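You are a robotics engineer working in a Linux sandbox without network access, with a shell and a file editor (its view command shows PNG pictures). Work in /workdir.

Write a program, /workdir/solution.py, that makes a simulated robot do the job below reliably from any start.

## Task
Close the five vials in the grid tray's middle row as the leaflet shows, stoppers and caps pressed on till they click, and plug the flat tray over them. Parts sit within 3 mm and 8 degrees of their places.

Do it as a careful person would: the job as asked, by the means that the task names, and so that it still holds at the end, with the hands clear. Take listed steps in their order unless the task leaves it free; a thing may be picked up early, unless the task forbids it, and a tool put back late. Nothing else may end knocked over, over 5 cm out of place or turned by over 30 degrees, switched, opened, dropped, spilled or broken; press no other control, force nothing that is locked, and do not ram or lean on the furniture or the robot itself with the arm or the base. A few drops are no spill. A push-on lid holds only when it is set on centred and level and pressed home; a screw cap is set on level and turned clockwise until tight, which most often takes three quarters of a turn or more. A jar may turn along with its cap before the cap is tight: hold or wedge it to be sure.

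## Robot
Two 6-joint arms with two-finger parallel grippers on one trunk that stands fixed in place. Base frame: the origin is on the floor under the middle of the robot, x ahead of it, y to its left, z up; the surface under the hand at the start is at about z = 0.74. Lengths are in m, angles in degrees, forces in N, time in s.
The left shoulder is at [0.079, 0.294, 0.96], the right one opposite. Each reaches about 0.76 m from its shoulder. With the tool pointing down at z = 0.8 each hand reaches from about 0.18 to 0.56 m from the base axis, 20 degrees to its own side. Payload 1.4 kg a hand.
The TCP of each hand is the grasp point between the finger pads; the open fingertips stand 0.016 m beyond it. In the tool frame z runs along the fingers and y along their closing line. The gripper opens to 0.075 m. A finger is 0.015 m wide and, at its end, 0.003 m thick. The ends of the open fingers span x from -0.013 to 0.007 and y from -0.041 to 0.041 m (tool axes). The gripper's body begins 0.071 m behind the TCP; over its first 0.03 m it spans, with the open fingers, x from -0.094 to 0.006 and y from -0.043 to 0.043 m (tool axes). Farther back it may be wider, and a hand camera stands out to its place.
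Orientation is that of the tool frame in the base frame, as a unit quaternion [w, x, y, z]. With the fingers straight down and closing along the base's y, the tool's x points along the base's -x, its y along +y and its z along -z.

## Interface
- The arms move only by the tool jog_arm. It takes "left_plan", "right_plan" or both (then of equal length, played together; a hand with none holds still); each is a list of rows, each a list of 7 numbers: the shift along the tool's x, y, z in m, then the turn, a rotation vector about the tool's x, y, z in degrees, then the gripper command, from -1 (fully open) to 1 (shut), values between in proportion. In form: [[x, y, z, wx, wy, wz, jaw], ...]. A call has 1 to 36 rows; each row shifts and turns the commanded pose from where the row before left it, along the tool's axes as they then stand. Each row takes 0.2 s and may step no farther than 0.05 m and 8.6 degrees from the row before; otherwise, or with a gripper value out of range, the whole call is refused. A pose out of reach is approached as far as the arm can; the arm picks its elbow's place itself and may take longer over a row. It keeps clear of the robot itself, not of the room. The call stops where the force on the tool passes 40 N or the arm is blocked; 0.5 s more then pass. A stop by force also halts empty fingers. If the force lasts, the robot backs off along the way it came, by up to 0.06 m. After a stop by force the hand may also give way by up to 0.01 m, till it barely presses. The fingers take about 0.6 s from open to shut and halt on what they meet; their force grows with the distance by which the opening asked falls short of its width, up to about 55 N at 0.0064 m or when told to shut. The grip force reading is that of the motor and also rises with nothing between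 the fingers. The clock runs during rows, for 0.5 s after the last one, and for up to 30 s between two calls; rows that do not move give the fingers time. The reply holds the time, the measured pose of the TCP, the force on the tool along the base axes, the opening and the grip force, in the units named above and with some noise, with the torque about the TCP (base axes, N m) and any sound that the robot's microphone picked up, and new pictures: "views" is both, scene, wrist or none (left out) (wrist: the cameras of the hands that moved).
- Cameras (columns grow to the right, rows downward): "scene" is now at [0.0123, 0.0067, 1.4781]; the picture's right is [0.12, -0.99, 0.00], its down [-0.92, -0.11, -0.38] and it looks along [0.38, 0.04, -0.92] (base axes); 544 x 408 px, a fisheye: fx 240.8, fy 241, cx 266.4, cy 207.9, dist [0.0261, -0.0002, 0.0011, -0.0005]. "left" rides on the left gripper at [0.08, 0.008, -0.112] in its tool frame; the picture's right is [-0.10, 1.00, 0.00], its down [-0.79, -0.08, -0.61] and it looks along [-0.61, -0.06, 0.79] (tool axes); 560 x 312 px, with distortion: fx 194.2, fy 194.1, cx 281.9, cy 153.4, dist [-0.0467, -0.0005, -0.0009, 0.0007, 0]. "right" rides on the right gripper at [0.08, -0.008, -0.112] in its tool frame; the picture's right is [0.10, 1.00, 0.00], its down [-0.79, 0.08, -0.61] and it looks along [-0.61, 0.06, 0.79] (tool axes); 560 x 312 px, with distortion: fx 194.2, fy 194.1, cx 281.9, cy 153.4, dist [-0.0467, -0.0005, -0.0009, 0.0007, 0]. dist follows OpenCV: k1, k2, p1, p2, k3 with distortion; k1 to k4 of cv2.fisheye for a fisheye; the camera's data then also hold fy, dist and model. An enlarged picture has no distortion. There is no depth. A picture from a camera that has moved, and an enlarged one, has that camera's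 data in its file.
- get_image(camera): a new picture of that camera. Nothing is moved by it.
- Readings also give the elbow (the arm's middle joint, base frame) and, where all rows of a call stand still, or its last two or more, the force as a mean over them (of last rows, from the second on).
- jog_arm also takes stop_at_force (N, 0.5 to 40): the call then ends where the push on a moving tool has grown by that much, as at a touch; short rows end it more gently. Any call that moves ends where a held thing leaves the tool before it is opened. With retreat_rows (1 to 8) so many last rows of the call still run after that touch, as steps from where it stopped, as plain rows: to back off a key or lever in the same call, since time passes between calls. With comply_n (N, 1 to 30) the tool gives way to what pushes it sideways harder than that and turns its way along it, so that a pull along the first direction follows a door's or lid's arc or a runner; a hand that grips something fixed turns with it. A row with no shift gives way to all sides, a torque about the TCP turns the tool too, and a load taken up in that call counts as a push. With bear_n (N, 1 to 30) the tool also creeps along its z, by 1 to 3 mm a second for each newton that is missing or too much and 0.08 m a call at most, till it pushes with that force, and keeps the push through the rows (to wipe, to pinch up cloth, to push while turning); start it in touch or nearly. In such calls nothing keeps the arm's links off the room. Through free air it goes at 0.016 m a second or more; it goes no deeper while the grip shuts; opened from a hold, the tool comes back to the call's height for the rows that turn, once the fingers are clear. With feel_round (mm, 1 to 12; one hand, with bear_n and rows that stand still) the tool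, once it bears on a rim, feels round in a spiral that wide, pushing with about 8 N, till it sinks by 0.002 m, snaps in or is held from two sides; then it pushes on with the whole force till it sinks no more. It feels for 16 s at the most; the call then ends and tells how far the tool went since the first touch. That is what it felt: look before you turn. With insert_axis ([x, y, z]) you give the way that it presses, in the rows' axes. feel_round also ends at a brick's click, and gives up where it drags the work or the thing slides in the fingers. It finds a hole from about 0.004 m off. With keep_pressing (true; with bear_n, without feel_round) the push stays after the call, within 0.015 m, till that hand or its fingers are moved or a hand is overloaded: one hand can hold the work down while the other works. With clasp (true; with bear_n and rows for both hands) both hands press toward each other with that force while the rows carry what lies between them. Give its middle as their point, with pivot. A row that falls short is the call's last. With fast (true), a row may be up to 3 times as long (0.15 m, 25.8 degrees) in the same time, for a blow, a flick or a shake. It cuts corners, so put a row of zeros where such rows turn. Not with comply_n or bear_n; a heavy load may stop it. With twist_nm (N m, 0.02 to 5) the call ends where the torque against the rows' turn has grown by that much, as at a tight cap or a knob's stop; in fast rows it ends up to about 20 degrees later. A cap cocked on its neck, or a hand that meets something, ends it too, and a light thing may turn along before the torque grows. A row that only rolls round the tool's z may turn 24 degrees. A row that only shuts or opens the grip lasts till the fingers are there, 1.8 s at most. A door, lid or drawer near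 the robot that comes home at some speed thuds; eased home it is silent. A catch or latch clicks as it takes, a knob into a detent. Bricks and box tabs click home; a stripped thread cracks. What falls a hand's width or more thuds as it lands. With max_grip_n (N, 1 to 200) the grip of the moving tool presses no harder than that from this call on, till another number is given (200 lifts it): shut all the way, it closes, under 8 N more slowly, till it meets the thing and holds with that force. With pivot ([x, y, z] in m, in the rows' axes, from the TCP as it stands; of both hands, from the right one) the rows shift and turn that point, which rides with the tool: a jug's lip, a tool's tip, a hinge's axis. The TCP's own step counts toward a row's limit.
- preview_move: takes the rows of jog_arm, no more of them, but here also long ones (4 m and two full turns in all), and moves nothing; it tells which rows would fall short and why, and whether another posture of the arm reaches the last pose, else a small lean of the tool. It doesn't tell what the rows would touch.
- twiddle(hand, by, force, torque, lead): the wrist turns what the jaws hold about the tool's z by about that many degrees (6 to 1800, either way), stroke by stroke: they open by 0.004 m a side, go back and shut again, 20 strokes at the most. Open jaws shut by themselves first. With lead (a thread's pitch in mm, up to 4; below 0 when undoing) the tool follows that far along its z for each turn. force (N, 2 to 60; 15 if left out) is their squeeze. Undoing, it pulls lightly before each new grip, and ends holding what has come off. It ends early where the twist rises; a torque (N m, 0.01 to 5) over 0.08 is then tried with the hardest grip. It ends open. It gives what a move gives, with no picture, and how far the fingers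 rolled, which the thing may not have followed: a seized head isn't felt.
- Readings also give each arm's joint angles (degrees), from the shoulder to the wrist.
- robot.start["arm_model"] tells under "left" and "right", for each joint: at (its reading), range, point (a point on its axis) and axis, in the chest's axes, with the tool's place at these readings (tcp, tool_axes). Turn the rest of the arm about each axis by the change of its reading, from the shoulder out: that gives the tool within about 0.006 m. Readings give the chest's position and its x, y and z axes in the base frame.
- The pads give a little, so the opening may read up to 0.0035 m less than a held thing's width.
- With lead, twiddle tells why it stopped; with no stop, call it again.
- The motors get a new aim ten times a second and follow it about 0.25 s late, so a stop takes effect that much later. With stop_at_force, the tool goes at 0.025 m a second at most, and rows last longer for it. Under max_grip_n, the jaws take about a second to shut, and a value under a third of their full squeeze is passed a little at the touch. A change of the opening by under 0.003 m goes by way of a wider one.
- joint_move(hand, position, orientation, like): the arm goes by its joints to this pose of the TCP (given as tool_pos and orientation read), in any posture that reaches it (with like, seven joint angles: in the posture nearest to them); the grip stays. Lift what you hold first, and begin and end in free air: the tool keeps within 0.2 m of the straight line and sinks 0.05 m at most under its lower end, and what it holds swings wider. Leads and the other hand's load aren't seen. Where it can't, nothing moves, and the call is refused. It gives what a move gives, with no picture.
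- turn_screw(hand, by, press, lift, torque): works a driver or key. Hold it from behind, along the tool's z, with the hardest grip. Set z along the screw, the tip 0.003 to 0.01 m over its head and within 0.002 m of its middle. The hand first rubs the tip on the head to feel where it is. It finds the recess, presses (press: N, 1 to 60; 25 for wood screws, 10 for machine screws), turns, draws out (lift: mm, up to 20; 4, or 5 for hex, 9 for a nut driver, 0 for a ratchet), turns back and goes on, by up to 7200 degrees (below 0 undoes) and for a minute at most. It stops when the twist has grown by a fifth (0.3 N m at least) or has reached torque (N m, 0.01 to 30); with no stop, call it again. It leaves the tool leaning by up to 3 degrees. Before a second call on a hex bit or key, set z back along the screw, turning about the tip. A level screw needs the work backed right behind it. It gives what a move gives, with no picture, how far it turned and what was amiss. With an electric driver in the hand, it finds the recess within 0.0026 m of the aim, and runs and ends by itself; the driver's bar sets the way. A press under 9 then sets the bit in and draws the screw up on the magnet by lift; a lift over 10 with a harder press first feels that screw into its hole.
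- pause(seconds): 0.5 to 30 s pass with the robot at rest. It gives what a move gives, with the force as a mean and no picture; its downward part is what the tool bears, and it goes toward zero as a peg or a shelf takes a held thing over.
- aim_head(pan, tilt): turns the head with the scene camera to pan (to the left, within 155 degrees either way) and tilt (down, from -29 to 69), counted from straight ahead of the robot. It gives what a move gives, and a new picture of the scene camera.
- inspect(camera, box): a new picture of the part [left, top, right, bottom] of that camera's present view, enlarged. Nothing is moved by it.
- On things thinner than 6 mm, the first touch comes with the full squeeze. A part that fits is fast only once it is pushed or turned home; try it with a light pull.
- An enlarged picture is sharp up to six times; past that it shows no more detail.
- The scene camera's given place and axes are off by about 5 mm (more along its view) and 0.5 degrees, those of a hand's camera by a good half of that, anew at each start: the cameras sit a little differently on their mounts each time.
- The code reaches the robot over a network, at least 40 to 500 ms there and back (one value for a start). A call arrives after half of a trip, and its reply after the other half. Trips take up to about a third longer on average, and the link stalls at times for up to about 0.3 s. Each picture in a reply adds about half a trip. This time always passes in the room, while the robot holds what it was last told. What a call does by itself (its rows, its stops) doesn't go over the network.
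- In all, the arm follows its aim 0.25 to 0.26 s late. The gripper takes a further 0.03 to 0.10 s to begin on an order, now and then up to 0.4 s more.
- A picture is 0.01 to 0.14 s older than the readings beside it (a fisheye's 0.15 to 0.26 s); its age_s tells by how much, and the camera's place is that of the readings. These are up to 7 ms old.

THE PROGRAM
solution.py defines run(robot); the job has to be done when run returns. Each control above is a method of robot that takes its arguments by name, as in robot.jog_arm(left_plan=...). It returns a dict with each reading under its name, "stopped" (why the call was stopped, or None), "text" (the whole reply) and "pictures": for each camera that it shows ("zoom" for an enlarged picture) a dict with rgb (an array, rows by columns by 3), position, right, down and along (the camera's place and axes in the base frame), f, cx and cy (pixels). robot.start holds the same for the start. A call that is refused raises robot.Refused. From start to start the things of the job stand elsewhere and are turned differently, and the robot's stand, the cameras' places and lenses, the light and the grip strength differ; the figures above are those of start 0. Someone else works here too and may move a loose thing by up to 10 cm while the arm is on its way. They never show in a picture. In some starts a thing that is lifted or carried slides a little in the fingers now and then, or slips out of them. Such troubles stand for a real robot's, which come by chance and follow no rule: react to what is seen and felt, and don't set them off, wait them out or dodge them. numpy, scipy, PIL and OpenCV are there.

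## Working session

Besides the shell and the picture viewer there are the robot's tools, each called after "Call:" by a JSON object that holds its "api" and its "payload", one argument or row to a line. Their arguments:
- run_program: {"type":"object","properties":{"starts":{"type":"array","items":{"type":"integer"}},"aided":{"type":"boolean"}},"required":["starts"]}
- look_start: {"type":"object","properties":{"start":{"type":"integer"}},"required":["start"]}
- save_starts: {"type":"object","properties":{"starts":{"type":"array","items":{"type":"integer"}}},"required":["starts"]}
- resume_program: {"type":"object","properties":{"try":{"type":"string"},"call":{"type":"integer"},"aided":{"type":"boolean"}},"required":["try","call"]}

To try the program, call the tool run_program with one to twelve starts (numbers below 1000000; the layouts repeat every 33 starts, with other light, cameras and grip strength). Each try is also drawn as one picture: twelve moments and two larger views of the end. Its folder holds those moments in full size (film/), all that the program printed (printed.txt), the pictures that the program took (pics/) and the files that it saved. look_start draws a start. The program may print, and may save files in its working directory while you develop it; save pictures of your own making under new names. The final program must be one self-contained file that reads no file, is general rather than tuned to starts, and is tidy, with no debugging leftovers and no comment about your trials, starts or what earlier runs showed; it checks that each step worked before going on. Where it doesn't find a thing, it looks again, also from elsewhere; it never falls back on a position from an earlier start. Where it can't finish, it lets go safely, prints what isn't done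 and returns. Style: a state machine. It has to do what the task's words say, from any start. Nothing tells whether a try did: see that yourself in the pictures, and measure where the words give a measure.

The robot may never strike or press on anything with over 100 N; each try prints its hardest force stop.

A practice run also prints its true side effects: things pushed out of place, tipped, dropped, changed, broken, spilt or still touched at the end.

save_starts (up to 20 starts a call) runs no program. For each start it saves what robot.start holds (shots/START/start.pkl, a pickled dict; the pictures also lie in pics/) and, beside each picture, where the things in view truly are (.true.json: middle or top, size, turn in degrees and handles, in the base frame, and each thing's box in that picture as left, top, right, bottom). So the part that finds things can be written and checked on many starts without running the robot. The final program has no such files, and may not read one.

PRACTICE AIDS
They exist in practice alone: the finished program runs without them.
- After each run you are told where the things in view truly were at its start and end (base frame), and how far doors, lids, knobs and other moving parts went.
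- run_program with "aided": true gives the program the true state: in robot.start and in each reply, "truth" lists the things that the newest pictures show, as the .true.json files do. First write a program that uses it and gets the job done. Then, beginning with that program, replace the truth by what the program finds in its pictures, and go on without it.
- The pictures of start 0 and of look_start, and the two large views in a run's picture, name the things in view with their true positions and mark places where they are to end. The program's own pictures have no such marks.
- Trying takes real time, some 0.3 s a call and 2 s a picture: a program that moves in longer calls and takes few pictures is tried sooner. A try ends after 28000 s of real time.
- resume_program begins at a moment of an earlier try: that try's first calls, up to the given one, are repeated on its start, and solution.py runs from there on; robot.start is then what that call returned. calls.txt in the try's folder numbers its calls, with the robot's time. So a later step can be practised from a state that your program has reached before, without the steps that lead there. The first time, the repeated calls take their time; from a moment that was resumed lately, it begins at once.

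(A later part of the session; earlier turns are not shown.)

```bash
cd /workdir && cat src/50_handling.py
```

```text
# ---------------------------------------------------------------- close work

FINE = 0.5 * MM
LIGHT_PUSH = 3.0


def sight_tray(view, guess):
    spread = [0.03, 0.03, 0.02, 0.03, 0.03, 0.1]
    image, guesses = whiteness(view.rgb), guess + np.outer(both_ways(9 * MM, 3 * MM), Z)
    start = seek(view, image, tray_outline, guesses, disc(np.eye(3), 15 * MM, 2 * MM), 2 * MM, 0.03)[0]
    match = match_edges(view, image, tray_outline, start, spread, (3 * MM, 1.5 * MM, 0, 0), 0.08)
    elsewhere = find_tray(view, guess.p, 0.15, spread) if match.share < 0.88 else None
    if match.share < 0.5 or elsewhere and elsewhere.merit > 1.25 * match.merit:
        raise Trouble("the grid tray is not where it was seen")
    return match.pose


def close_view(arm, kind, pose, radius):
    return arm.look_at(pose(kind.shape.centre), 0.9 * kind.shape.size + radius + MM)


def seek_part(view, kind, guesses, radius, above=-np.inf, pace=FINE):
    """The guesses, the likeliest first, each moved by `radius` at most; only what is `above` that height counts."""
    return seek(view, kind.feature(view.rgb), partial(kind.outline, above=above), guesses,
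                disc(view.pose.R, radius, pace), pace, kind.contrast)


def fit_part(view, image, kind, guesses, spread, axes=np.eye(3), above=-np.inf):
    return best_of(match_edges(view, image, partial(kind.outline, above=above), guess, spread,
                               (1.4 * FINE, FINE, 0.6 * FINE), kind.contrast, axes, centre=kind.shape.centre)
                   for guess in guesses)


def fit_resting(view, kind, guess, radius):
    """The best match of a small part that rests in the way of the guess, within `radius` of it."""
    guesses = seek_part(view, kind, guess + np.outer(both_ways(12 * MM, 3 * MM), unit(guess.p - view.pose.p)), radius)
    return fit_part(view, kind.feature(view.rgb), kind, guesses,
                    [0.02, 0.02, 0.012, 0.01, 0.01, 1e-4 + np.sin(guess.tilt) ** 4])


def fit_any_rest(view, kind, guess, radius):
    """The same for a part that may have fallen over; it is taken to rest otherwise only if that fits clearly better."""
    match, others = fit_resting(view, kind, guess, radius), []
    for tilt in kind.rests:
        poses = kind.turns @ spun(X, tilt * DEG) @ Pose(-kind.shape.centre) + guess(kind.shape.centre)
        if tilt % 180 == 0:
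            others.append(fit_resting(view, kind, poses[0], radius))
        elif match.share < 0.8:
            others += [fit_resting(view, kind, pose, 4 * MM) for pose in seek_part(view, kind, poses, radius, pace=MM)]
    other = best_of(each for each in others if not is_alike(each.pose, guess))
    match = other if other.merit > 1.08 * match.merit else match
    return match._replace(pose=right_way_round(view, match.pose)) if kind is CAPS else match


def right_way_round(view, cap):
    """A cap's outline hardly tells its ends apart, but its mouth is much darker than its rim."""
    facing = unit(cap.inverse(view.pose.p) - CAP.centre)[2]
    rings = np.array([circle(48) * 8.8 * MM, circle(48) * 11.5 * MM]) + Z * CAP.height * (facing > 0)
    middle, rim = np.median(view.sample(cap(rings))[..., 1], 1) + 5
    agrees = abs(facing) < 0.25 or (middle < 0.7 * rim) == (facing < 0)
    return cap if agrees else cap @ Pose(Z * CAP.height) @ spun(X, np.pi)


def is_alike(pose, other):
    return pose.axis @ other.axis > np.cos(20 * DEG)


def sight_resting(arm, kind, guess, radius, fit=fit_resting):
    if kind is COVERS:
        return sight_cover(arm.look(), guess, arm.pose.p, Z, [2 * MM, 3 * MM, 3 * MM, 0.04, 0.02, 0.02])
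    match = fit(close_view(arm, kind, guess, radius), kind, guess, radius)
    if match.share < 0.5:
        raise Trouble(f"the {kind.name} is not where it was seen")
    return match.pose


def look_for(arm, kind, place, scene):
    """The pose of a loose part that the hand's camera finds round the place, or None."""
    chart = TableMap([arm.look()], place, 0.12 + kind.shape.size)
    chart.top = scene.map.value(scene.map.top, chart.grid)
    for thing in scene.things:
        if thing.shape in (LEAFLET, COVER, CLOSED_VIAL) or thing.shape is TRAY and kind in (VIALS, COVERS):
            chart.hide(*thing, 5)
    if kind is COVERS:
        return chart.find_cover(scene.white)
    for spot in chart.spots(kind, 3):
        on_tray = TRAY.distance(scene.tray.inverse(chart.on_level(spot, TRAY_TOP + 7 * MM))) < 10 * MM
        guess = Pose(chart.on_level(spot, (TRAY_TOP if on_tray else TABLE) + 9 * MM) - kind.shape.centre)
        match = fit_any_rest(close_view(arm, kind, guess, 18 * MM), kind, guess, 18 * MM)
        if match.share > (0.6 if kind is VIALS else 0.78):
            return match.pose
    return None


def sight_held(arm, kind, held):
    """The part's pose in the tool's frame: midway between the pads, it can only slide along them and turn on them."""
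    view = close_view(arm, kind, arm.pose @ held, 5 * MM)
    middle, closing = view.tool @ Pose(held(kind.shape.centre) * [1, 0, 1]), view.tool.R[:, 1]
    up = unit(np.cross(closing, middle.p - view.pose.p))
    slants = np.arctan2(held.axis[0], held.axis[2]) + both_ways(24 * DEG, 2 * DEG)
    guesses = middle @ spun(Y, slants) @ Pose(-kind.shape.centre)
    found = seek(view, kind.feature(view.rgb), kind.outline, guesses, np.outer(both_ways(7 * MM, FINE / 2), up),
                 FINE, kind.contrast)
    match = fit_part(view, colours(view.rgb), kind, [guesses[0], found[0]], [0.01, FINE, 1.5 * MM, 0.005, 0.05, 0.005],
                     np.c_[up, closing, np.cross(up, closing)])
    return view.tool.inverse @ match.pose if match.share > 0.45 else held


def sight_seated(arm, kind, seat):
    """How far the part is from home, or None if it is not to be seen there."""
    view = close_view(arm, kind, seat, 6 * MM)
    above = (kind.entry - kind.home if kind in (VIALS, STOPPERS) else 0) - MM
    match = fit_part(view, kind.feature(view.rgb), kind, seek_part(view, kind, seat[None], 6 * MM, above),
                     [0.003, 0.003, 0.015, 0.05, 0.05, 1e-4], above=above)
    return norm(match.pose(kind.shape.centre) - seat(kind.shape.centre)) if match.share > 0.4 else None


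def shows_stopper(view, cap, hole):
    """Whether a dark stopper is to be seen over that hole of the white tray, beneath the lifted cap."""
    view.hide(CAP, cap, 0)
    rings = hole(np.array([circle(48) * 8 * MM + Z * (STOPPERS.home + 11 * MM), circle(48) * 21 * MM]))
    (stopper, tray), seen = view.sample(rings)[..., 1], view.shows(view.project(rings[0]))
    return not seen.any() or np.median(stopper[seen]) < 0.5 * np.percentile(tray, 80)


def sight_cover(view, guess, near, free_axis, spread):
    """The cover's pose. The spread holds at the point `near`, for its length, for `free_axis` and square to both."""
    image, pivot = colours(view.rgb), Pose(guess(COVER.nearest(guess.inverse(near))))
    third = unit(np.cross(guess.R @ [1, 0, 0.01], free_axis))
    angle, roll = combinations(both_ways(min(3 * spread[4], 24 * DEG), DEG), both_ways(3 * spread[3], 4 * DEG))
    rolled = guess @ Pose(SLAB.centre) @ spun(X, roll) @ Pose(-SLAB.centre)
    starts = seek(view, image, hollow_cover_outline, pivot @ spun(free_axis, angle) @ pivot.inverse @ rolled,
                  disc(view.pose.R, 18 * MM, 1.5 * MM), 1.5 * MM, COVERS.contrast)
    axes = np.c_[np.cross(free_axis, third), free_axis, third]
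    match = best_of(match_edges(view, image, hollow_cover_outline, guess, spread, (3 * MM, 1.5 * MM, 0, 0),
                                COVERS.contrast, axes, start, guess.inverse(pivot.p))
                    for start in [guess] + starts[:12])
    if match.share < 0.5:
        raise Trouble("the cover is not where it should be")
    return match.pose


def sight_held_cover(view, tool, held):
    """The cover's pose in the tool's frame; it turns most easily about the pads' closing line."""
    spread = [4 * MM, 1.2 * MM, 4 * MM, 0.14, 0.3, 0.008]
    return tool.inverse @ sight_cover(view, tool @ held, tool.p, tool.R[:, 1], spread)


def follow_tray(view, tray):
    """The grid tray's place on the table, from the little of it that the picture may show."""
    view.hide(CLOSED_ROW, tray)
    if view.shows(drawn(view, tray_outline, tray)[1]).sum() < 30:
        return tray
    match = match_edges(view, whiteness(view.rgb), tray_outline, tray, TableMap.ON_TABLE / 5, (4 * MM, 2 * MM, 0), 0.08)
    if match.share < 0.4:
        raise Trouble("the grid tray has been moved")
    return match.pose


def is_held(arm, grip):
    return -5 * MM < arm.opening - grip.widths < 3 * MM


def approach(kind, plan, things, blind=False):
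    """Brings the open fingers near a part; gives its pose as the hand's camera sees it from there, or from higher up."""
    arm, part, tool = plan.arm, plan.part, plan.part @ plan.grip.poses
    arm.asked_opening = plan.grip.widths + FINGER_PLAY
    if blind:
        with suppress(Trouble):
            travel(arm, tool + HOVER * Z, things, rest=4)
            part = sight_resting(arm, kind, part, 8 * MM)
    travel(arm, tool + kind.way_out(tool, plan.grip.exits), things, rest=4)
    return part if blind else sight_resting(arm, kind, part, 14 * MM, fit_any_rest)


def close_in(kind, plan, part, blind):
    """Takes the open fingers round the part, guided by the hand's camera; gives the part's pose as last seen."""
    arm, grip = plan.arm, plan.grip.poses
    way_out = kind.way_out(part @ grip, plan.grip.exits)
    for share in (0.8, 0.5):
        arm.settle(part @ grip + share * way_out, (1.5 + 2.5 * abs(unit(way_out))) * MM, PADS, 4)
    arm.slide(part @ grip + 0.15 * way_out, rest=2)
    if kind in SMALL_PARTS and not blind:
        part = sight_resting(arm, kind, part, 4 * MM)
    arm.settle(part @ grip, kind.precision, PADS, 7)
    if norm(arm.pose(PADS) - part(grip(PADS))) > kind.precision:
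        arm.grip(plan.grip.widths + FINGER_PLAY / 2)    # a wide finger may rest on something near by
        arm.settle(part @ grip, kind.precision, PADS, 4)
    if norm((arm.pose(PADS) - part(grip(PADS)))[:2]) > 4 * kind.precision:
        raise Trouble(f"the fingers do not get to the {kind.name}")
    return part


def grasp(kind, plan, part, blind=False):
    """Closes the fingers on the part; gives the part's pose in the tool's frame."""
    try:
        part = close_in(kind, plan, part, blind)
        plan.arm.grip(0, kind.squeeze)
        if not is_held(plan.arm, plan.grip):
            raise Trouble(f"the fingers have not closed on the {kind.name}")
    except Trouble:
        let_go(plan.arm, kind, plan.grip)
        raise
    held = plan.arm.pose.inverse @ part
    return held + Y * -held(plan.grip.poses(PADS))[1]


def let_go(arm, kind, grip):
    arm.asked_opening = max(arm.opening + 8 * MM, grip.widths + FINGER_PLAY - 4 * MM * (kind in SMALL_PARTS))
    arm.relax(rest=3)
    arm.nudge(kind.way_out(arm.pose, grip.exits))


def lower(arm, goal, point, touch, push):
    """Lowers a point of the tool toward its place at `goal` till it presses with `push`, or till there is a click.

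    More than `touch` above that place it should be in free air, so the force read there is the joints' friction.
    A level hand gives way at the wrist, and is steered back. A stretched arm skids, a millimetre or so for each newton.
    """
    friction, steering = 2.0, 0.3 * Z if goal.axis[2] < -0.3 else 0.4
    for _ in range(45):
        miss = goal(point) - arm.pose(point)
        free = -miss[2] > touch
        if free:
            friction = np.clip(arm.force[2], friction, 4)
        load = max(arm.force[2] - friction, norm(miss[:2]) / MM * (miss[2] > -MM))
        if arm.snapped or load > push + 3 * free or miss[2] > 12 * MM:
            return
        step = arm.give(point, -Z) if load > LIGHT_PUSH else np.r_[-2 * MM * Z, 0, 0, 0]
        arm.nudge(step + arm.step_at(point, 0.5 * miss * [1, 1, 0], steering * arm.pose.step_to(goal)[3:]), rest=0)


def work_in(arm, goal, point):
    """Stirs pins that rest in their funnels till they sink."""
    for _ in range(3):
        if (arm.pose(point) - goal(point))[2] > 2 * MM:
            arm.drive([(arm.aim + shift, 6 * MM) for shift in (*circle(8) * 4 * MM, 0 * X)])
            lower(arm, goal + (arm.pose(point) - goal(point)) * [1, 1, 0], point, np.inf, LIGHT_PUSH + 1)
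```

```bash
cd /workdir && cat src/60_job.py
```

```text
# ---------------------------------------------------------------- the job, as a state machine

class State(Enum):
    SURVEY = auto()           # park the arms, and find all things with the head's camera
    CALIBRATE = auto()        # learn how far an arm's readings are off
    CHOOSE = auto()           # plan the next part's way: vials, then stoppers, then caps, then the cover
    SEARCH = auto()           # look for it with the hands' cameras
    PICK = auto()             # take it up
    HAND_OVER = auto()        # pass it to the other hand, for a new grip
    SET_DOWN = auto()         # put it on the table, for a new grip
    CARRY = auto()            # bring it over its seat
    ALIGN = auto()            # centre it there by sight
    INSERT = auto()           # set it in
    TUG = auto()              # try whether a cap is fast
    PRESS = auto()            # press it home with the fingertips
    CHECK = auto()            # see that it is home
    RECOVER = auto()          # back off after a trouble
    FINISH = auto()           # let go, park and report
    DONE = auto()


class Job:
    """Each state is the method of its name, which returns the next state. A Trouble leads to RECOVER."""
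    PATIENCE = 8
    # Where to try again, in mm, along the camera's line of sight and across it.
    TRIAL_OFFSETS = ((0, 0), (0, 0), (-1.1, 0), (1.1, 0), (0, 1.2), (0, -1.2), (-2.2, 0), (2.2, 0))

    def __init__(self, robot):
        self.robot, self.head, self.random = robot, Head(robot), np.random.default_rng(1)
        self.arms = [Arm(robot, side) for side in ("left", "right")]
        self.stacks, self.covered = np.zeros(5, int), False
        self.scene, self.plan = None, NO_PLAN
        self.held = None              # the part's pose in the tool's frame
        self.tray = None              # the grid tray's pose, as last seen
        self.home = None              # the part's final pose in the grid tray's frame
        self.unchecked = False        # a part has been brought to its seat, and not yet looked at there
        self.attempts = self.troubles = self.regrips = 0

    def step(self, state):
        return getattr(self, state.name.lower())()

    def run(self, state=State.SURVEY):
        while state is not State.DONE:
            try:
                state = self.step(state)
            except Exception as trouble:
                print(f"{state.name.lower()}: {trouble}")
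                self.troubles += 1
                state = State.RECOVER if self.troubles <= self.PATIENCE + 3 else State.FINISH

    @property
    def kind(self):
        return (*SMALL_PARTS, COVERS)[self.stacks.min()]

    @property
    def arm(self):
        return self.plan.arm

    @property
    def things(self):
        return self.scene.things if self.scene else [Thing(TRUNK, Pose())]

    @property
    def planner(self):
        seats = [2] if self.kind is COVERS else np.flatnonzero(self.stacks == self.stacks.min())
        return Planner(self.scene, self.kind, seats, self.arms, self.troubles, self.regrips)

    @property
    def onward(self):
        """The state that takes the held part where the plan has it go."""
        return {ON_TABLE: State.SET_DOWN, IN_THE_AIR: State.HAND_OVER}.get(self.plan.place, State.CARRY)

    @property
    def blind(self):
        """Whether the hand that is to take a small part will not see it then."""
        tools, things = self.plan.part @ self.plan.grip.poses[None], self.scene.without(self.plan.part.p)
        return self.kind in SMALL_PARTS and is_hidden(self.arm, tools, tools(FINGER_TIP * Z), things).all()

    @property
    def true_grip(self):
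        return self.plan.grip._replace(poses=self.held.inverse)

    @property
    def grip_will_do(self):
        """Whether the part sits in the fingers much as planned, so that the hand has room at the seat."""
        hand = placed(self.plan.target @ self.held.inverse[None], hand_balls(self.arm.opening))
        slip = norm(self.held.inverse.step_to(self.plan.grip.poses)[3:])
        return (is_held(self.arm, self.plan.grip) and slip < 14 * DEG
                and clearance(hand, self.scene.without(self.plan.target.p))[0] > -GRAZE)

    @property
    def load(self):
        return placed(self.held, self.kind.shape.balls)

    @property
    def seat(self):
        return self.tray @ self.home

    @property
    def trial_offset(self):
        sight = spun(Z, bearing(self.seat.p - self.arm.pose(self.arm.mount.p)))
        return sight(np.r_[self.TRIAL_OFFSETS[self.attempts], 0] * MM)

    def tool_over_seat(self, height):
        """The tool's pose that has the held part's foot at that height over the tray."""
        return self.seat @ self.held.inverse + Z * (height - self.kind.home)

    def around(self, arm):
        """All that may be in that arm's way."""
        return self.things + [other.body(other.pose, other.opening, self.load if self.holds(other) else NO_LOAD)
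                              for other in self.arms if other is not arm]

    def holds(self, arm):
        return self.held is not None and arm is self.arm

    def adopt(self, plan):
        self.plan, self.tray = plan, self.scene.tray
        self.home = self.tray.inverse @ plan.target
        self.attempts, self.unchecked, plan.arm.snapped = 0, False, False

    def go_for(self, part):
        """Plans anew for a part that a hand's camera has made out."""
        part += Z * max(0, TABLE - part(self.kind.shape.points)[:, 2].min())
        self.scene.replace(self.kind.shape, part)
        self.adopt(self.planner.fetch([part]))
        self.park([arm for arm in self.arms if arm is not self.arm])
        return State.PICK

    def park(self, arms=None):
        for arm in arms or sorted(self.arms, key=self.holds):
            if self.holds(arm):
                self.bring(parking_pose(arm, self.things, self.load))
            elif norm(arm.pose.p - arm.park.p) > 0.04:
                travel(arm, arm.park, self.around(arm))

    def bring(self, tool):
        travel(self.arm, tool, self.things, self.load, 20 * MM + 0.18 * self.kind.shape.size)
        self.check_grip()

    def check_grip(self):
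        if self.arm.opening < 2 * MM:
            self.held = None
            raise Trouble(f"the {self.kind.name} has slipped out of the fingers")

    def sight_load(self):
        """Finds the part in the fingers. The long cover takes the head's camera, whose picture is then given back."""
        arm = self.arm
        self.check_grip()
        if self.kind in SMALL_PARTS:
            self.held = sight_held(arm, self.kind, self.held)
            return None
        view = self.head.look_at(arm.pose(self.held(COVER.centre)), 0.18)
        arm.hide_in(view)
        self.held = sight_held_cover(view, arm.pose, self.plan.grip.poses.inverse)
        view.hide(COVER, arm.pose @ self.held)
        return view

    def tray_from_hand(self):
        """The grid tray's pose; a camera that is hardly above it is not asked."""
        if self.arm.pose(self.arm.mount.p)[2] < self.tray.p[2] + 20 * MM:
            return self.tray
        view = self.arm.look()
        for seat in np.flatnonzero(self.stacks):
            view.hide(CLOSED_VIAL, self.tray @ Pose(HOLES[seat]))
        return sight_tray(view, self.tray)

    def sight_work(self):
        view = self.sight_load()
        self.tray = follow_tray(view, self.tray) if view else self.tray_from_hand()

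    def release(self):
        self.arm.relax()
        self.scene.things.append(Thing(self.kind.shape, self.arm.pose @ self.held))
        self.held = None
        let_go(self.arm, self.kind, self.plan.grip)

    def leave_in_seat(self):
        self.attempts = 0
        self.release()
        return State.PRESS if self.kind.clicks and not self.arm.snapped else State.CHECK

    def try_again(self):
        self.arm.relax()
        self.attempts += 1
        return State.ALIGN

    def survey(self):
        self.park()
        self.scene = Scene(self.head.overview((0, 10, -10)[self.troubles % 3]), self.stacks)
        return State.CHOOSE if all(arm.calibrated for arm in self.arms) else State.CALIBRATE

    def choose(self):
        if self.held is not None:
            self.adopt(self.planner.put_away(self.arm, self.true_grip, self.troubles < 4))
            return self.onward
        if self.troubles > self.PATIENCE:
            return State.FINISH
        if not self.scene.loose(self.kind) or self.troubles == self.PATIENCE // 2:
            return State.SEARCH
        self.adopt(self.planner.fetch(self.scene.loose(self.kind)))
        return State.SEARCH if self.blind else State.PICK

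    def search(self):
        """Looks for the next part with the hands' cameras, place by place."""
        for place in self.scene.hiding_places(self.kind):
            arm, other = sorted(self.arms, key=lambda each: norm(each.base - place))
            self.park([other])
            arm.asked_opening = FULLY_OPEN
            tools = arm.model.tool(lookouts(arm, place + circle(8) * 50 * MM, self.things, 45 * MM, self.random)[:6])
            if len(tools):
                travel(arm, tools[unit(tools(arm.mount.p) - place)[:, 2].argmax()], self.things, rest=4)
                part = look_for(arm, self.kind, place, self.scene)
                if part is not None:
                    return self.go_for(part)
        raise Trouble(f"the hands' cameras find no {self.kind.name}")

    def calibrate(self):
        """Looks at the grid tray from postures that differ widely, and fits the arm's model to what is seen."""
        arm, tray = next(arm for arm in self.arms if not arm.calibrated), self.scene.tray
        arm.asked_opening = FULLY_OPEN
        arm.sightings, visited, mounted = [], [], False
        while len(arm.sightings) < 7 and len(visited) < 12:
            margin = 55 * MM if len(arm.sightings) < 3 else 35 * MM
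            options = lookouts(arm, tray(HOLES), self.things, margin, self.random)
            novelty = norm(options[:, None] - visited).min(1) if visited else -norm(options - options.mean(0))
            visited.append(options[novelty.argmax()])
            travel(arm, arm.model.tool(visited[-1]), self.things, margin=margin, rest=5)
            mounted = mounted or arm.find_mount()
            match = find_tray(arm.look(), tray.p, 0.05, [0.05] * 3 + [0.1] * 3)
            if mounted and match:
                arm.learn(tray, match.pose)
        self.survey()
        if len(arm.sightings) < 5 or norm(self.scene.tray(SOCKETS) - tray(SOCKETS)).max() > 3 * MM:
            raise Trouble(f"the {arm.side} hand has too few views of the grid tray where it now is")
        arm.calibrated = True
        return State.CHOOSE if arm is self.arms[-1] else State.CALIBRATE

    def pick(self):
        if self.regrips > 2 * self.PATIENCE:
            return State.FINISH
        part = approach(self.kind, self.plan, self.things, self.blind)
        others = self.scene.without(self.plan.part.p)
        if not is_alike(part, self.plan.part):
            self.scene.things, self.regrips = others, self.regrips + 1
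            return self.go_for(part)
        self.held, self.scene.things = grasp(self.kind, self.plan, part, self.blind), others
        self.arm.nudge(Z * (35 if self.kind is COVERS else 20) * MM, rest=0)
        return self.onward

    def hand_over(self):
        """Holds the cover out, and lets go of it once the other hand has it."""
        giver, grip = self.arm, self.plan.grip
        self.bring(self.plan.target @ self.held.inverse)
        with suppress(Trouble):
            self.sight_load()
        giver.settle(self.plan.target @ self.held.inverse, 5 * MM, turn_within=2 * DEG)
        plan = self.planner.take_over(giver, self.true_grip)
        self.held = grasp(self.kind, plan, approach(self.kind, plan, self.around(plan.arm)))
        self.adopt(plan)
        let_go(giver, self.kind, grip)
        travel(giver, giver.park, self.around(giver))
        self.regrips += 1
        return self.onward

    def carry(self):
        self.bring(self.tool_over_seat(HOVER))
        self.sight_work()
        if norm(self.seat.p - self.plan.target.p) > 15 * MM:
            raise Trouble("the grid tray has been moved")
        self.unchecked = True
        return State.ALIGN

    def align(self):
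        arm, kind = self.arm, self.kind
        arm.slide(self.tool_over_seat(kind.entry + 9 * MM), rest=3)
        self.sight_work()
        if self.attempts == len(self.TRIAL_OFFSETS):
            raise Trouble(f"the {kind.name} does not go home")
        if not self.grip_will_do:
            raise Trouble(f"the {kind.name} has turned in the fingers")
        above = self.tool_over_seat(kind.entry + 6 * MM) + self.trial_offset
        arm.settle(above, np.array([0.8, 0.8, 2.5]) * MM, self.held.p, 7, min(1.2 * DEG, 1.2 * MM / kind.shape.size))
        self.sight_work()
        return State.INSERT

    def insert(self):
        """Sets the part in lightly. Only a cap that is seen to be on is then pressed while it is held."""
        arm, kind = self.arm, self.kind
        goal = self.tool_over_seat(kind.home) + self.trial_offset
        lower(arm, goal, self.held.p, kind.entry - kind.home + MM, LIGHT_PUSH + 0.6 * self.attempts)
        if kind is COVERS:
            work_in(arm, goal, self.held.p)
        self.sight_work()
        part = self.seat.inverse @ arm.pose @ self.held
        inside = part(kind.feet)[:, 2].max() < kind.leeway and part.tilt < 10 * DEG
        if inside and kind is CAPS:
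            lower(arm, arm.pose, self.held.p, np.inf, 14)
            return self.leave_in_seat() if arm.snapped else State.TUG
        return self.leave_in_seat() if inside or arm.snapped else self.try_again()

    def tug(self):
        """A cap that was not heard to click is lifted a little: if it is fast, vial and stopper come along."""
        arm = self.arm
        arm.relax()
        arm.settle(self.tool_over_seat(CAPS.entry + 7 * MM), MM, self.held.p)
        self.sight_work()
        if shows_stopper(arm.look(), arm.pose @ self.held, self.tray @ Pose(HOLES[self.plan.place])):
            return self.try_again()
        lower(arm, self.tool_over_seat(CAPS.home), self.held.p, 3 * MM, LIGHT_PUSH)
        return self.leave_in_seat() if norm(arm.pose(self.held.p) - self.seat.p) < 6 * MM else self.try_again()

    def press(self):
        """Presses on the part's middle with the fingertips."""
        arm, kind = self.arm, self.kind
        arm.asked_opening = 4 * MM
        tip, top = FINGER_TIP * Z + finger_flare(0) * X, Z * kind.shape.height
        travel(arm, pressing_pose(arm, tip, self.seat(top + 20 * MM * Z), self.things), self.things, rest=3)
        if kind is not COVERS:
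            self.tray = self.tray_from_hand()
        touching = arm.pose + (self.seat(top) - arm.pose(tip))
        arm.slide(touching + 10 * MM * Z)
        arm.settle(touching + 10 * MM * Z, np.array([1, 1, 3]) * MM, tip)
        self.attempts += 1
        lower(arm, touching, tip, 5 * MM, 6 + 4 * self.attempts)
        arm.relax()
        arm.nudge(10 * MM * Z, rest=0)
        arm.asked_opening = 40 * MM
        arm.nudge(20 * MM * Z, rest=2)
        return State.CHECK

    def distance_from_home(self):
        """How far the part that was let go lies from its place, or None if it is not to be seen there."""
        if self.kind is COVERS:
            self.park()
            view = self.head.look_at(self.seat(SLAB.centre), 0.175)
            try:
                cover = sight_cover(view, self.seat, self.seat.p, Z, [2 * MM, 0.03, 2 * MM, 0.1, 0.01, 0.1])
            except Trouble:
                return None
            view.hide(COVER, cover)
            self.tray = follow_tray(view, self.tray)
            return norm(cover(SOCKETS + SLAB.centre) - self.seat(SOCKETS + SLAB.centre)).max()
        for step in np.array([[0, 0, 0], [0, 0, 25], [-15, 0, 20]]) * MM:
            self.arm.nudge(step)
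            self.tray = self.tray_from_hand()
            miss = sight_seated(self.arm, self.kind, self.seat)
            if miss is not None:
                return miss
        return None

    def check(self):
        """Counts the part once it has clicked or is seen to be home; what is seen to be off is pressed again first."""
        snapped, miss = self.arm.snapped, self.distance_from_home()
        home = miss is not None and miss < 3 * MM
        if miss is not None and not (home and snapped >= self.kind.clicks) and self.attempts < 3:
            return State.PRESS
        self.unchecked = False
        if not (snapped or home):
            raise Trouble(f"the {self.kind.name} is not in its seat")
        if self.kind is COVERS:
            self.covered = True
            return State.FINISH
        self.stacks[self.plan.place] += 1
        self.troubles = self.regrips = 0
        return State.SURVEY

    def set_down(self):
        arm = self.arm
        self.bring(self.plan.target @ self.held.inverse + 40 * MM * Z)
        with suppress(Trouble):
            self.sight_load()
        self.bring(self.plan.target @ self.held.inverse + 20 * MM * Z)
        points = self.held(self.kind.shape.points)
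        touching = arm.pose + Z * (TABLE - arm.pose(points)[:, 2].min())
        arm.settle(touching + 12 * MM * Z, 3 * MM)
        lower(arm, touching, np.zeros(3), 5 * MM, LIGHT_PUSH)
        part = self.kind.settled(arm.pose @ self.held)
        self.release()
        self.regrips += 1
        return State.SURVEY if self.kind is COVERS or is_alike(part, Pose()) else self.go_for(part)

    def recover(self):
        """Takes the load off the hand and lifts it out of whatever it is in."""
        arm = self.arm
        if arm and arm.pose.p[2] < TABLE + 0.12:
            arm.relax()
            arm.nudge(30 * MM * Z)
        self.attempts = 0
        return State.CHECK if self.unchecked and self.held is None else State.SURVEY

    def finish(self):
        """Leaves the hands empty and clear, and tells what is not done."""
        while self.held is not None and self.troubles < 2 * self.PATIENCE:
            self.troubles += 1
            with suppress(Exception):
                self.step(self.choose())
        with suppress(Exception):
            self.park()
        missing = [f"the {kind.name} of place {seat + 1}"
                   for seat, count in enumerate(self.stacks) for kind in SMALL_PARTS[count:]]
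        print("The job is done." if self.covered else "Not fitted: " + ", ".join(missing + ["the cover"]))
        return State.DONE


def run(robot):
    Job(robot).run()
```

```bash
cd /workdir && cat src/25_kinds.py && cat dev/trace.py && cat dev/stats.py
```

```text
# ---------------------------------------------------------------- the parts and their grips

Thing = namedtuple("Thing", "shape pose")


class Grips(namedtuple("Grips", "poses widths costs exits")):
    """Arrays: the tool's poses in the part's frame, the widths between the pads, how unwelcome each grip is,
    and the shifts, in the tool's frame, that take the open fingers off the part."""

    @staticmethod
    def of(poses, width, costs, way_off=0 * X):
        return Grips(poses, np.full(len(poses), width), np.zeros(len(poses)) + costs, way_off @ poses.R)

    def only(self, index):
        return Grips(*(each[index] for each in self))

    def __add__(self, other):
        return Grips(Pose.stack([self.poses, other.poses]), *joined([self[1:], other[1:]]))


def pinching(heading, pitch, depth):
    """Leaning poses of the tool whose pads reach `depth` below the origin."""
    pitches, index = np.unique(np.clip(wrap(pitch, np.pi), -30 * DEG, 50 * DEG), return_inverse=True)
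    return leaning(heading, pitch) @ Pose(-np.array([pad_point(each, depth) for each in pitches])[index])


def round_grips(depth, upright, inverted):
    """Grips across a round part, at every slant to its axis; at some 25 degrees the camera shows it best.

    `upright` and `inverted` give the width and the height at which it is taken when it stands either way up.
    """
    slants = np.r_[-180:180:5, 42.5, 47.5]
    widths, heights = np.where((-130 < slants) & (slants < 150), np.c_[upright].T, np.c_[inverted].T) * MM
    costs = np.interp(slants, [-10, 0, 15, 25, 35, 50, 55], [4, 1.6, 0.25, 0, 0.1, 0.5, 5])
    return Grips.of(pinching(0, slants * DEG, depth * MM) + np.outer(heights, Z), widths, costs)


def cover_grips():
    """Grips on the rim, as one holds a plate, and across the cover, from either face."""
    along, depth, angle, roll = combinations(np.arange(-99, 100, 11) * MM, np.array([11, 15]) * MM,
                                             np.arange(20, 161, 10) * DEG, [-np.pi / 2, np.pi / 2])
    tips = np.c_[along, depth - 27 * MM, np.full(len(along), SLAB.centre[2])]
    grips = Grips.of(leaning(angle, np.pi / 2) @ spun(Z, roll) @ Pose([-MM, 0, -FINGER_TIP]) + tips, 16.5 * MM,
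                     1.5 + (along / (70 * MM)) ** 2 + 0.5 * (depth < 13 * MM), -35 * MM * Y)
    along, pitch = combinations(np.arange(-75, 76, 15) * MM, np.arange(-30, 61, 5) * DEG)
    for face, depth in ((Pose(), 10 * MM), (spun(X, np.pi), 5 * MM)):
        grips += Grips.of(face @ pinching(0, pitch, depth) + (SLAB.centre + np.outer(along, X)), 54 * MM,
                          (along / (40 * MM)) ** 2, face(35 * MM * Z))
    grips = grips.only(grips.poses.inverse(COVER.points)[..., 2].min(1) > -0.13)
    for width in np.unique(grips.widths):
        hand, some = hand_balls(width + FINGER_PLAY), grips.widths == width
        gaps = COVER.distance(grips.poses[some](hand[:, :3])) - hand[:, 3]
        body_gaps = gaps[:, hand[:, 2] < -0.07].min(1)
        grips.costs[some] += np.where(gaps.min(1) > 0, 3 * np.exp(-body_gaps / (5 * MM)), np.inf)
    return grips.only(np.isfinite(grips.costs))


@dataclass(eq=False)
class Kind:
    """What the program knows of one kind of part. Heights are those of its foot over the tray's top."""
    name: str
    shape: Shape
    grips: Grips
    feature: object           # gives the picture values that fall across its outline
    contrast: float           # by at least this much
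    entry: float              # the height at which it first meets its seat
    home: float               # the height at which it is home
    leeway: float             # how far short of home it is surely in its seat
    rests: tuple              # the tilts, in degrees, at which it rests; it is put down at the last only in need
    details: tuple = ()       # shapes whose outlines show within its own
    clicks: bool = False
    feet: tuple = ((0, 0, 0),)
    symmetry: int = 36
    squeeze: float = 30
    precision: float = 0.9 * MM

    @property
    def turns(self):
        return spun(Z, np.arange(self.symmetry) * 2 * np.pi / self.symmetry)

    def outline(self, eye, above=-np.inf):
        points, normals = joined([shape.outline(eye) for shape in (self.shape, *self.details)])
        return points[points[:, 2] > above], normals[points[:, 2] > above]

    def resting(self, tilt):
        """The part's pose on a surface at the origin, its middle over it."""
        pose = spun(X, tilt * DEG) @ Pose(-self.shape.centre)
        return pose + Z * -pose(self.shape.points)[:, 2].min()

    def settled(self, pose):
        """The pose in which the part comes to rest on the table when it is let go of in this one."""
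        tilt = min(self.rests, key=lambda each: abs(each * DEG - pose.tilt))
        return spun(Z, bearing(pose.axis) + np.pi / 2) @ self.resting(tilt) + [*pose(self.shape.centre)[:2], TABLE]

    def way_out(self, tools, exits):
        """The shift that takes open fingers clear of the part: straight up, where the grip has no exit of its own."""
        return (tools.R @ exits[..., None])[..., 0] + Z * (4 * MM if exits.any() else self.shape.height / 2 + 18 * MM)


VIALS = Kind("vial", VIAL, round_grips(7, (24.8, 28.5), (24.8, 12)), colours, 0.03,
             entry=0, home=-16 * MM, leeway=5 * MM, rests=(0, 92), details=(VIAL_LIP, POWDER))
STOPPERS = Kind("stopper", STOPPER, round_grips(5, (19, 11), (12.4, 2)), darkness, 0.05,
                entry=32 * MM, home=23 * MM, leeway=6.5 * MM, rests=(0, 69, 180), clicks=True)
CAPS = Kind("cap", CAP, round_grips(5.5, (25.7, 9), (25.7, 5)), blueness, 0.06,
            entry=36 * MM, home=25.7 * MM, leeway=2.5 * MM, rests=(0, 90, 180), clicks=True)
COVERS = Kind("cover", COVER, cover_grips(), colours, 0.05,
              entry=0, home=-PIN_LENGTH, leeway=4.5 * MM, rests=(64, 90, 180, 0), feet=tuple(SOCKETS),
              symmetry=2, squeeze=200, precision=1.5 * MM)
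SMALL_PARTS = (VIALS, STOPPERS, CAPS)
import time as _t
_J=[None]; _R=[None]; _C={}; _T=[]
def _truth(name,near):
    r=_R[0].last_truth or []
    c=[t for t in r if t['name'].endswith(name)]
    return min(c,key=lambda t:norm(np.array(t['centre'])-near),default=None)
_me=match_edges; _M=[]
def match_edges(view,image,outline,guess,*a,**k):
    m=_me(view,image,outline,guess,*a,**k); f=sys._getframe(1)
    _M.append((view,outline,guess,m,view.pose,np.packbits(view.clear))); _M[:]=[max(_M,key=lambda e:e[3].merit)]
    return m
def _sight(name):
    f=globals()[name]
    def g(*a,**k):
        _M.clear(); who=sys._getframe(1); r=None
        while who.f_code.co_name.upper() not in State.__members__ and who.f_back: who=who.f_back
        try: r=f(*a,**k); return r
        finally:
            if _M:
                view,outline,guess,m,cam,clear=max(_M,key=lambda e:e[3].merit); _M.clear()
                guess=next(x for x in a if isinstance(x,Pose)); guess=a[0].pose@guess if name=='sight_held' else guess; d=guess.step_to(m.pose); t=''
                if name=='sight_cover' and (t:=_truth('cover tray',guess.p)): t=(m.pose(COVER.centre)-t['centre'])*1e3,t.get('tilt'),'%.1f'%wrap(bearing(m.pose.R[:,0])/DEG-t['yaw'],180)
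                print(f'    #{_R[0].n} {name.split("_")[1]}',d[:3]*1e3,d[3:]/DEG,'tilt %.1f'%(m.pose.tilt/DEG),round(m.share,2),m.count,*(t or ()))
                tool=view.tool or Pose(); eye=m.pose.inverse(cam.p)
                _R[0].note('match',dict(n=_R[0].n,cam=(cam.p,cam.R),tool=(tool.p,tool.R),guess=(guess.p,guess.R),pose=(m.pose.p,m.pose.R),share=m.share,who=who.f_code.co_name,fn=name,kind=_J[0].kind.name,pts=m.pose(drawn(view,outline,m.pose)[0]),clear=clear,tray=_J[0].tray and (_J[0].tray.p,_J[0].tray.R)))
    globals()[name]=g
for _n in ('sight_tray','sight_resting','sight_held','sight_seated','sight_cover','follow_tray','fit_any_rest'): _sight(_n)
def _wrap(name):
    f=getattr(Job,name)
    def g(self,*a,**k):
        print(f'#{_R[0].n} t={max(x.reply["t"] for x in self.arms):.0f} {name.upper()} {self.kind.name} {self.stacks}',flush=True)
        if name in ('survey','choose','pick','hand_over','align','recover','carry','set_down','press'): _save(self,f'job_{_R[0].n}_{name}.pkl')
        _C[name]=_C.get(name,0)+1
        try: r=f(self,*a,**k)
        except Exception as t:
            _T.append(f'#{_R[0].n} {name}: {t!r}'[:110].replace('Trouble',''))
            if not isinstance(t,Trouble): import traceback; traceback.print_exc(file=sys.stdout)
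            raise
        if (name in ('choose','hand_over') and r is not State.SEARCH or r is State.PICK) and self.plan.arm:
            p=self.plan; print('   plan',p.arm.side,'seat',p.place,'cost %.1f'%p.cost,'part',p.part.p*1e3,'tilt %.0f'%(p.part.tilt/DEG),'slant %.0f'%(180-p.grip.poses.tilt/DEG),p.grip.poses.p*1e3,(p.arm.model.solve(p.part@p.grip.poses)/DEG).round(),(p.arm.model.solve(p.target@p.grip.poses)/DEG).round())
        if name=='survey': print('   seen',[len(self.scene.loose(k)) for k in (*SMALL_PARTS,COVERS)],'tray',self.scene.tray.p*1e3,'%.1f'%(bearing(self.scene.tray.R[:,0])/DEG))
        if name=='calibrate': A=[x for x in self.arms if x.calibrated][-1]; print('   errors',A.model.errors[:11]/DEG,A.model.errors[17:20]*1e3,'mount',(A.mount.p-A.given_mount.p)*1e3)
        return r
    setattr(Job,name,g)
for _s in State:
    if _s is not State.DONE: _wrap(_s.name.lower())
_learn=Arm.learn
def _l(self,p,q):
    before=norm(q.p-p.p); f=self.pose.inverse@q; _learn(self,p,q); print('   learn %.1f %.1f'%(before*1e3,norm((self.pose@f).p-p.p)*1e3))
Arm.learn=_l
_lower=lower
def lower(arm,goal,point,*a,**k):
    target=goal(point)
    n=arm.drive; out=[]; R0=arm.pose; F=spun(Z,bearing(target-arm.pose(arm.mount.p))).R
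    def nn(legs,*a,**k):
        tag='W' if len(legs)>1 else 'P' if norm(arm.aim.step_to(legs[0][0])[3:5])>1e-6 else ''
        n(legs,*a,**k); d=(arm.pose(point)-target)@F*1e3; out.append(tag+'(%.1f %.1f %.1f|%.0f%s)'%(*d,arm.force[2],' '+arm.reply['heard'] if 'heard' in arm.reply else ''))
    arm.drive=nn
    try: return _lower(arm,goal,point,*a,**k)
    finally: del arm.drive; print('    lower',*out,'turn %.1f'%(norm(R0.step_to(arm.pose)[3:])/DEG),'w %.1f'%(arm.opening*1e3))
_SING={n:v for n,v in list(globals().items()) if isinstance(v,(Kind,Shape))}
def _save(job,path):
    import gzip
    class P(pickle.Pickler):
        def persistent_id(s,o):
            if o is _R[0]: return 'robot'
            if isinstance(o,TableMap): return ('map',{k:(v.astype('uint8') if k=='rgb' else v) for k,v in o.__dict__.items() if k in ('size','focal','centre','model','dist','pose','top','tool')})
            if isinstance(o,(Kind,Shape)): return next((n for n,v in _SING.items() if v is o),None)
            if isinstance(o,type) and globals().get(o.__name__) is o: return o.__name__
    with gzip.open(path,'wb',1) as f: P(f).dump(job)
def _load(path):
    import gzip
    class U(pickle.Unpickler):
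        def persistent_load(s,i):
            if isinstance(i,tuple): m=TableMap.__new__(TableMap); m.__dict__.update(i[1]); return m
            return _R[0] if i=='robot' else globals()[i]
    with gzip.open(path,'rb') as f: return U(f).load()
def setup(job): return State.SURVEY
RESUME=None
def run(robot):
    _R[0]=robot=Rec(robot)
    if RESUME:
        import glob; run_,n,name=RESUME; _J[0]=_load(f'/workdir/runs/{run_}/job_{n}_{name}.pkl'); setup(_J[0]); st=State[name.upper()]
    else: _J[0]=Job(robot); st=setup(_J[0])
    _J[0].run(st); print(' '*3000+'\nEND',_J[0].stacks,_J[0].covered,{k:v for k,v in _C.items() if k in ('pick','hand_over','insert','press','set_down','search')},*_T[:8],sep='; ')
"""first-attempt success of inserts by kind / slant"""
import sys,re,glob,numpy as np
R=[]
for run in sorted(r for p in sys.argv[1:] for r in glob.glob('../runs/'+p+'_*')):
    T=open(run+'/printed.txt').read()
    for blk in re.split(r'(?m)^(?=   plan )',T)[1:]:
        ins=re.findall(r'(?m)^#(\d+) t=\d+ INSERT (\w+)',blk)
        p=re.search(r'plan (\w)\w+ seat (\S+) cost (\S+).*slant (\d+) \[.*?\] \[.*?\] \[(.*?)\]',blk)
        if not ins or not p: continue
        q=np.array(p[5].split(),float); R.append((run[8:],ins[0][0],ins[0][1],p[1],p[2],int(p[4]),q,len(ins)-(('snap ignored' in blk) and len(ins)>1)))
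for k in ('vial','stopper','cap'):
    print(k,*['%d-%d: %d/%d'%(a,b,sum(r[7]>1 for r in S),len(S)) for a,b in ((0,20),(21,30),(31,40),(41,45),(46,50),(51,180)) if (S:=[r for r in R if r[2]==k and a<=r[5]<=b])])
    print('  |roll|',*['%d-%d: %d/%d'%(a,b,sum(r[7]>1 for r in S),len(S)) for a,b in ((0,15),(16,30),(31,50),(51,70),(71,180)) if (S:=[r for r in R if r[2]==k and a<=abs(r[6][5])<=b])])
    print('  |yaw|',*['%d-%d: %d/%d'%(a,b,sum(r[7]>1 for r in S),len(S)) for a,b in ((0,8),(9,16),(17,24),(25,32),(33,180)) if (S:=[r for r in R if r[2]==k and a<=abs(r[6][4])<=b])])
    print('  elbow',*['%d-%d: %d/%d'%(a,b,sum(r[7]>1 for r in S),len(S)) for a,b in ((-90,-40),(-39,-30),(-29,-20),(-19,0),(1,180)) if (S:=[r for r in R if r[2]==k and a<=r[6][2]<=b])])
for r in R:
    if r[7]>2 or r[2]=='cover' and r[7]>1: print(*r)
```

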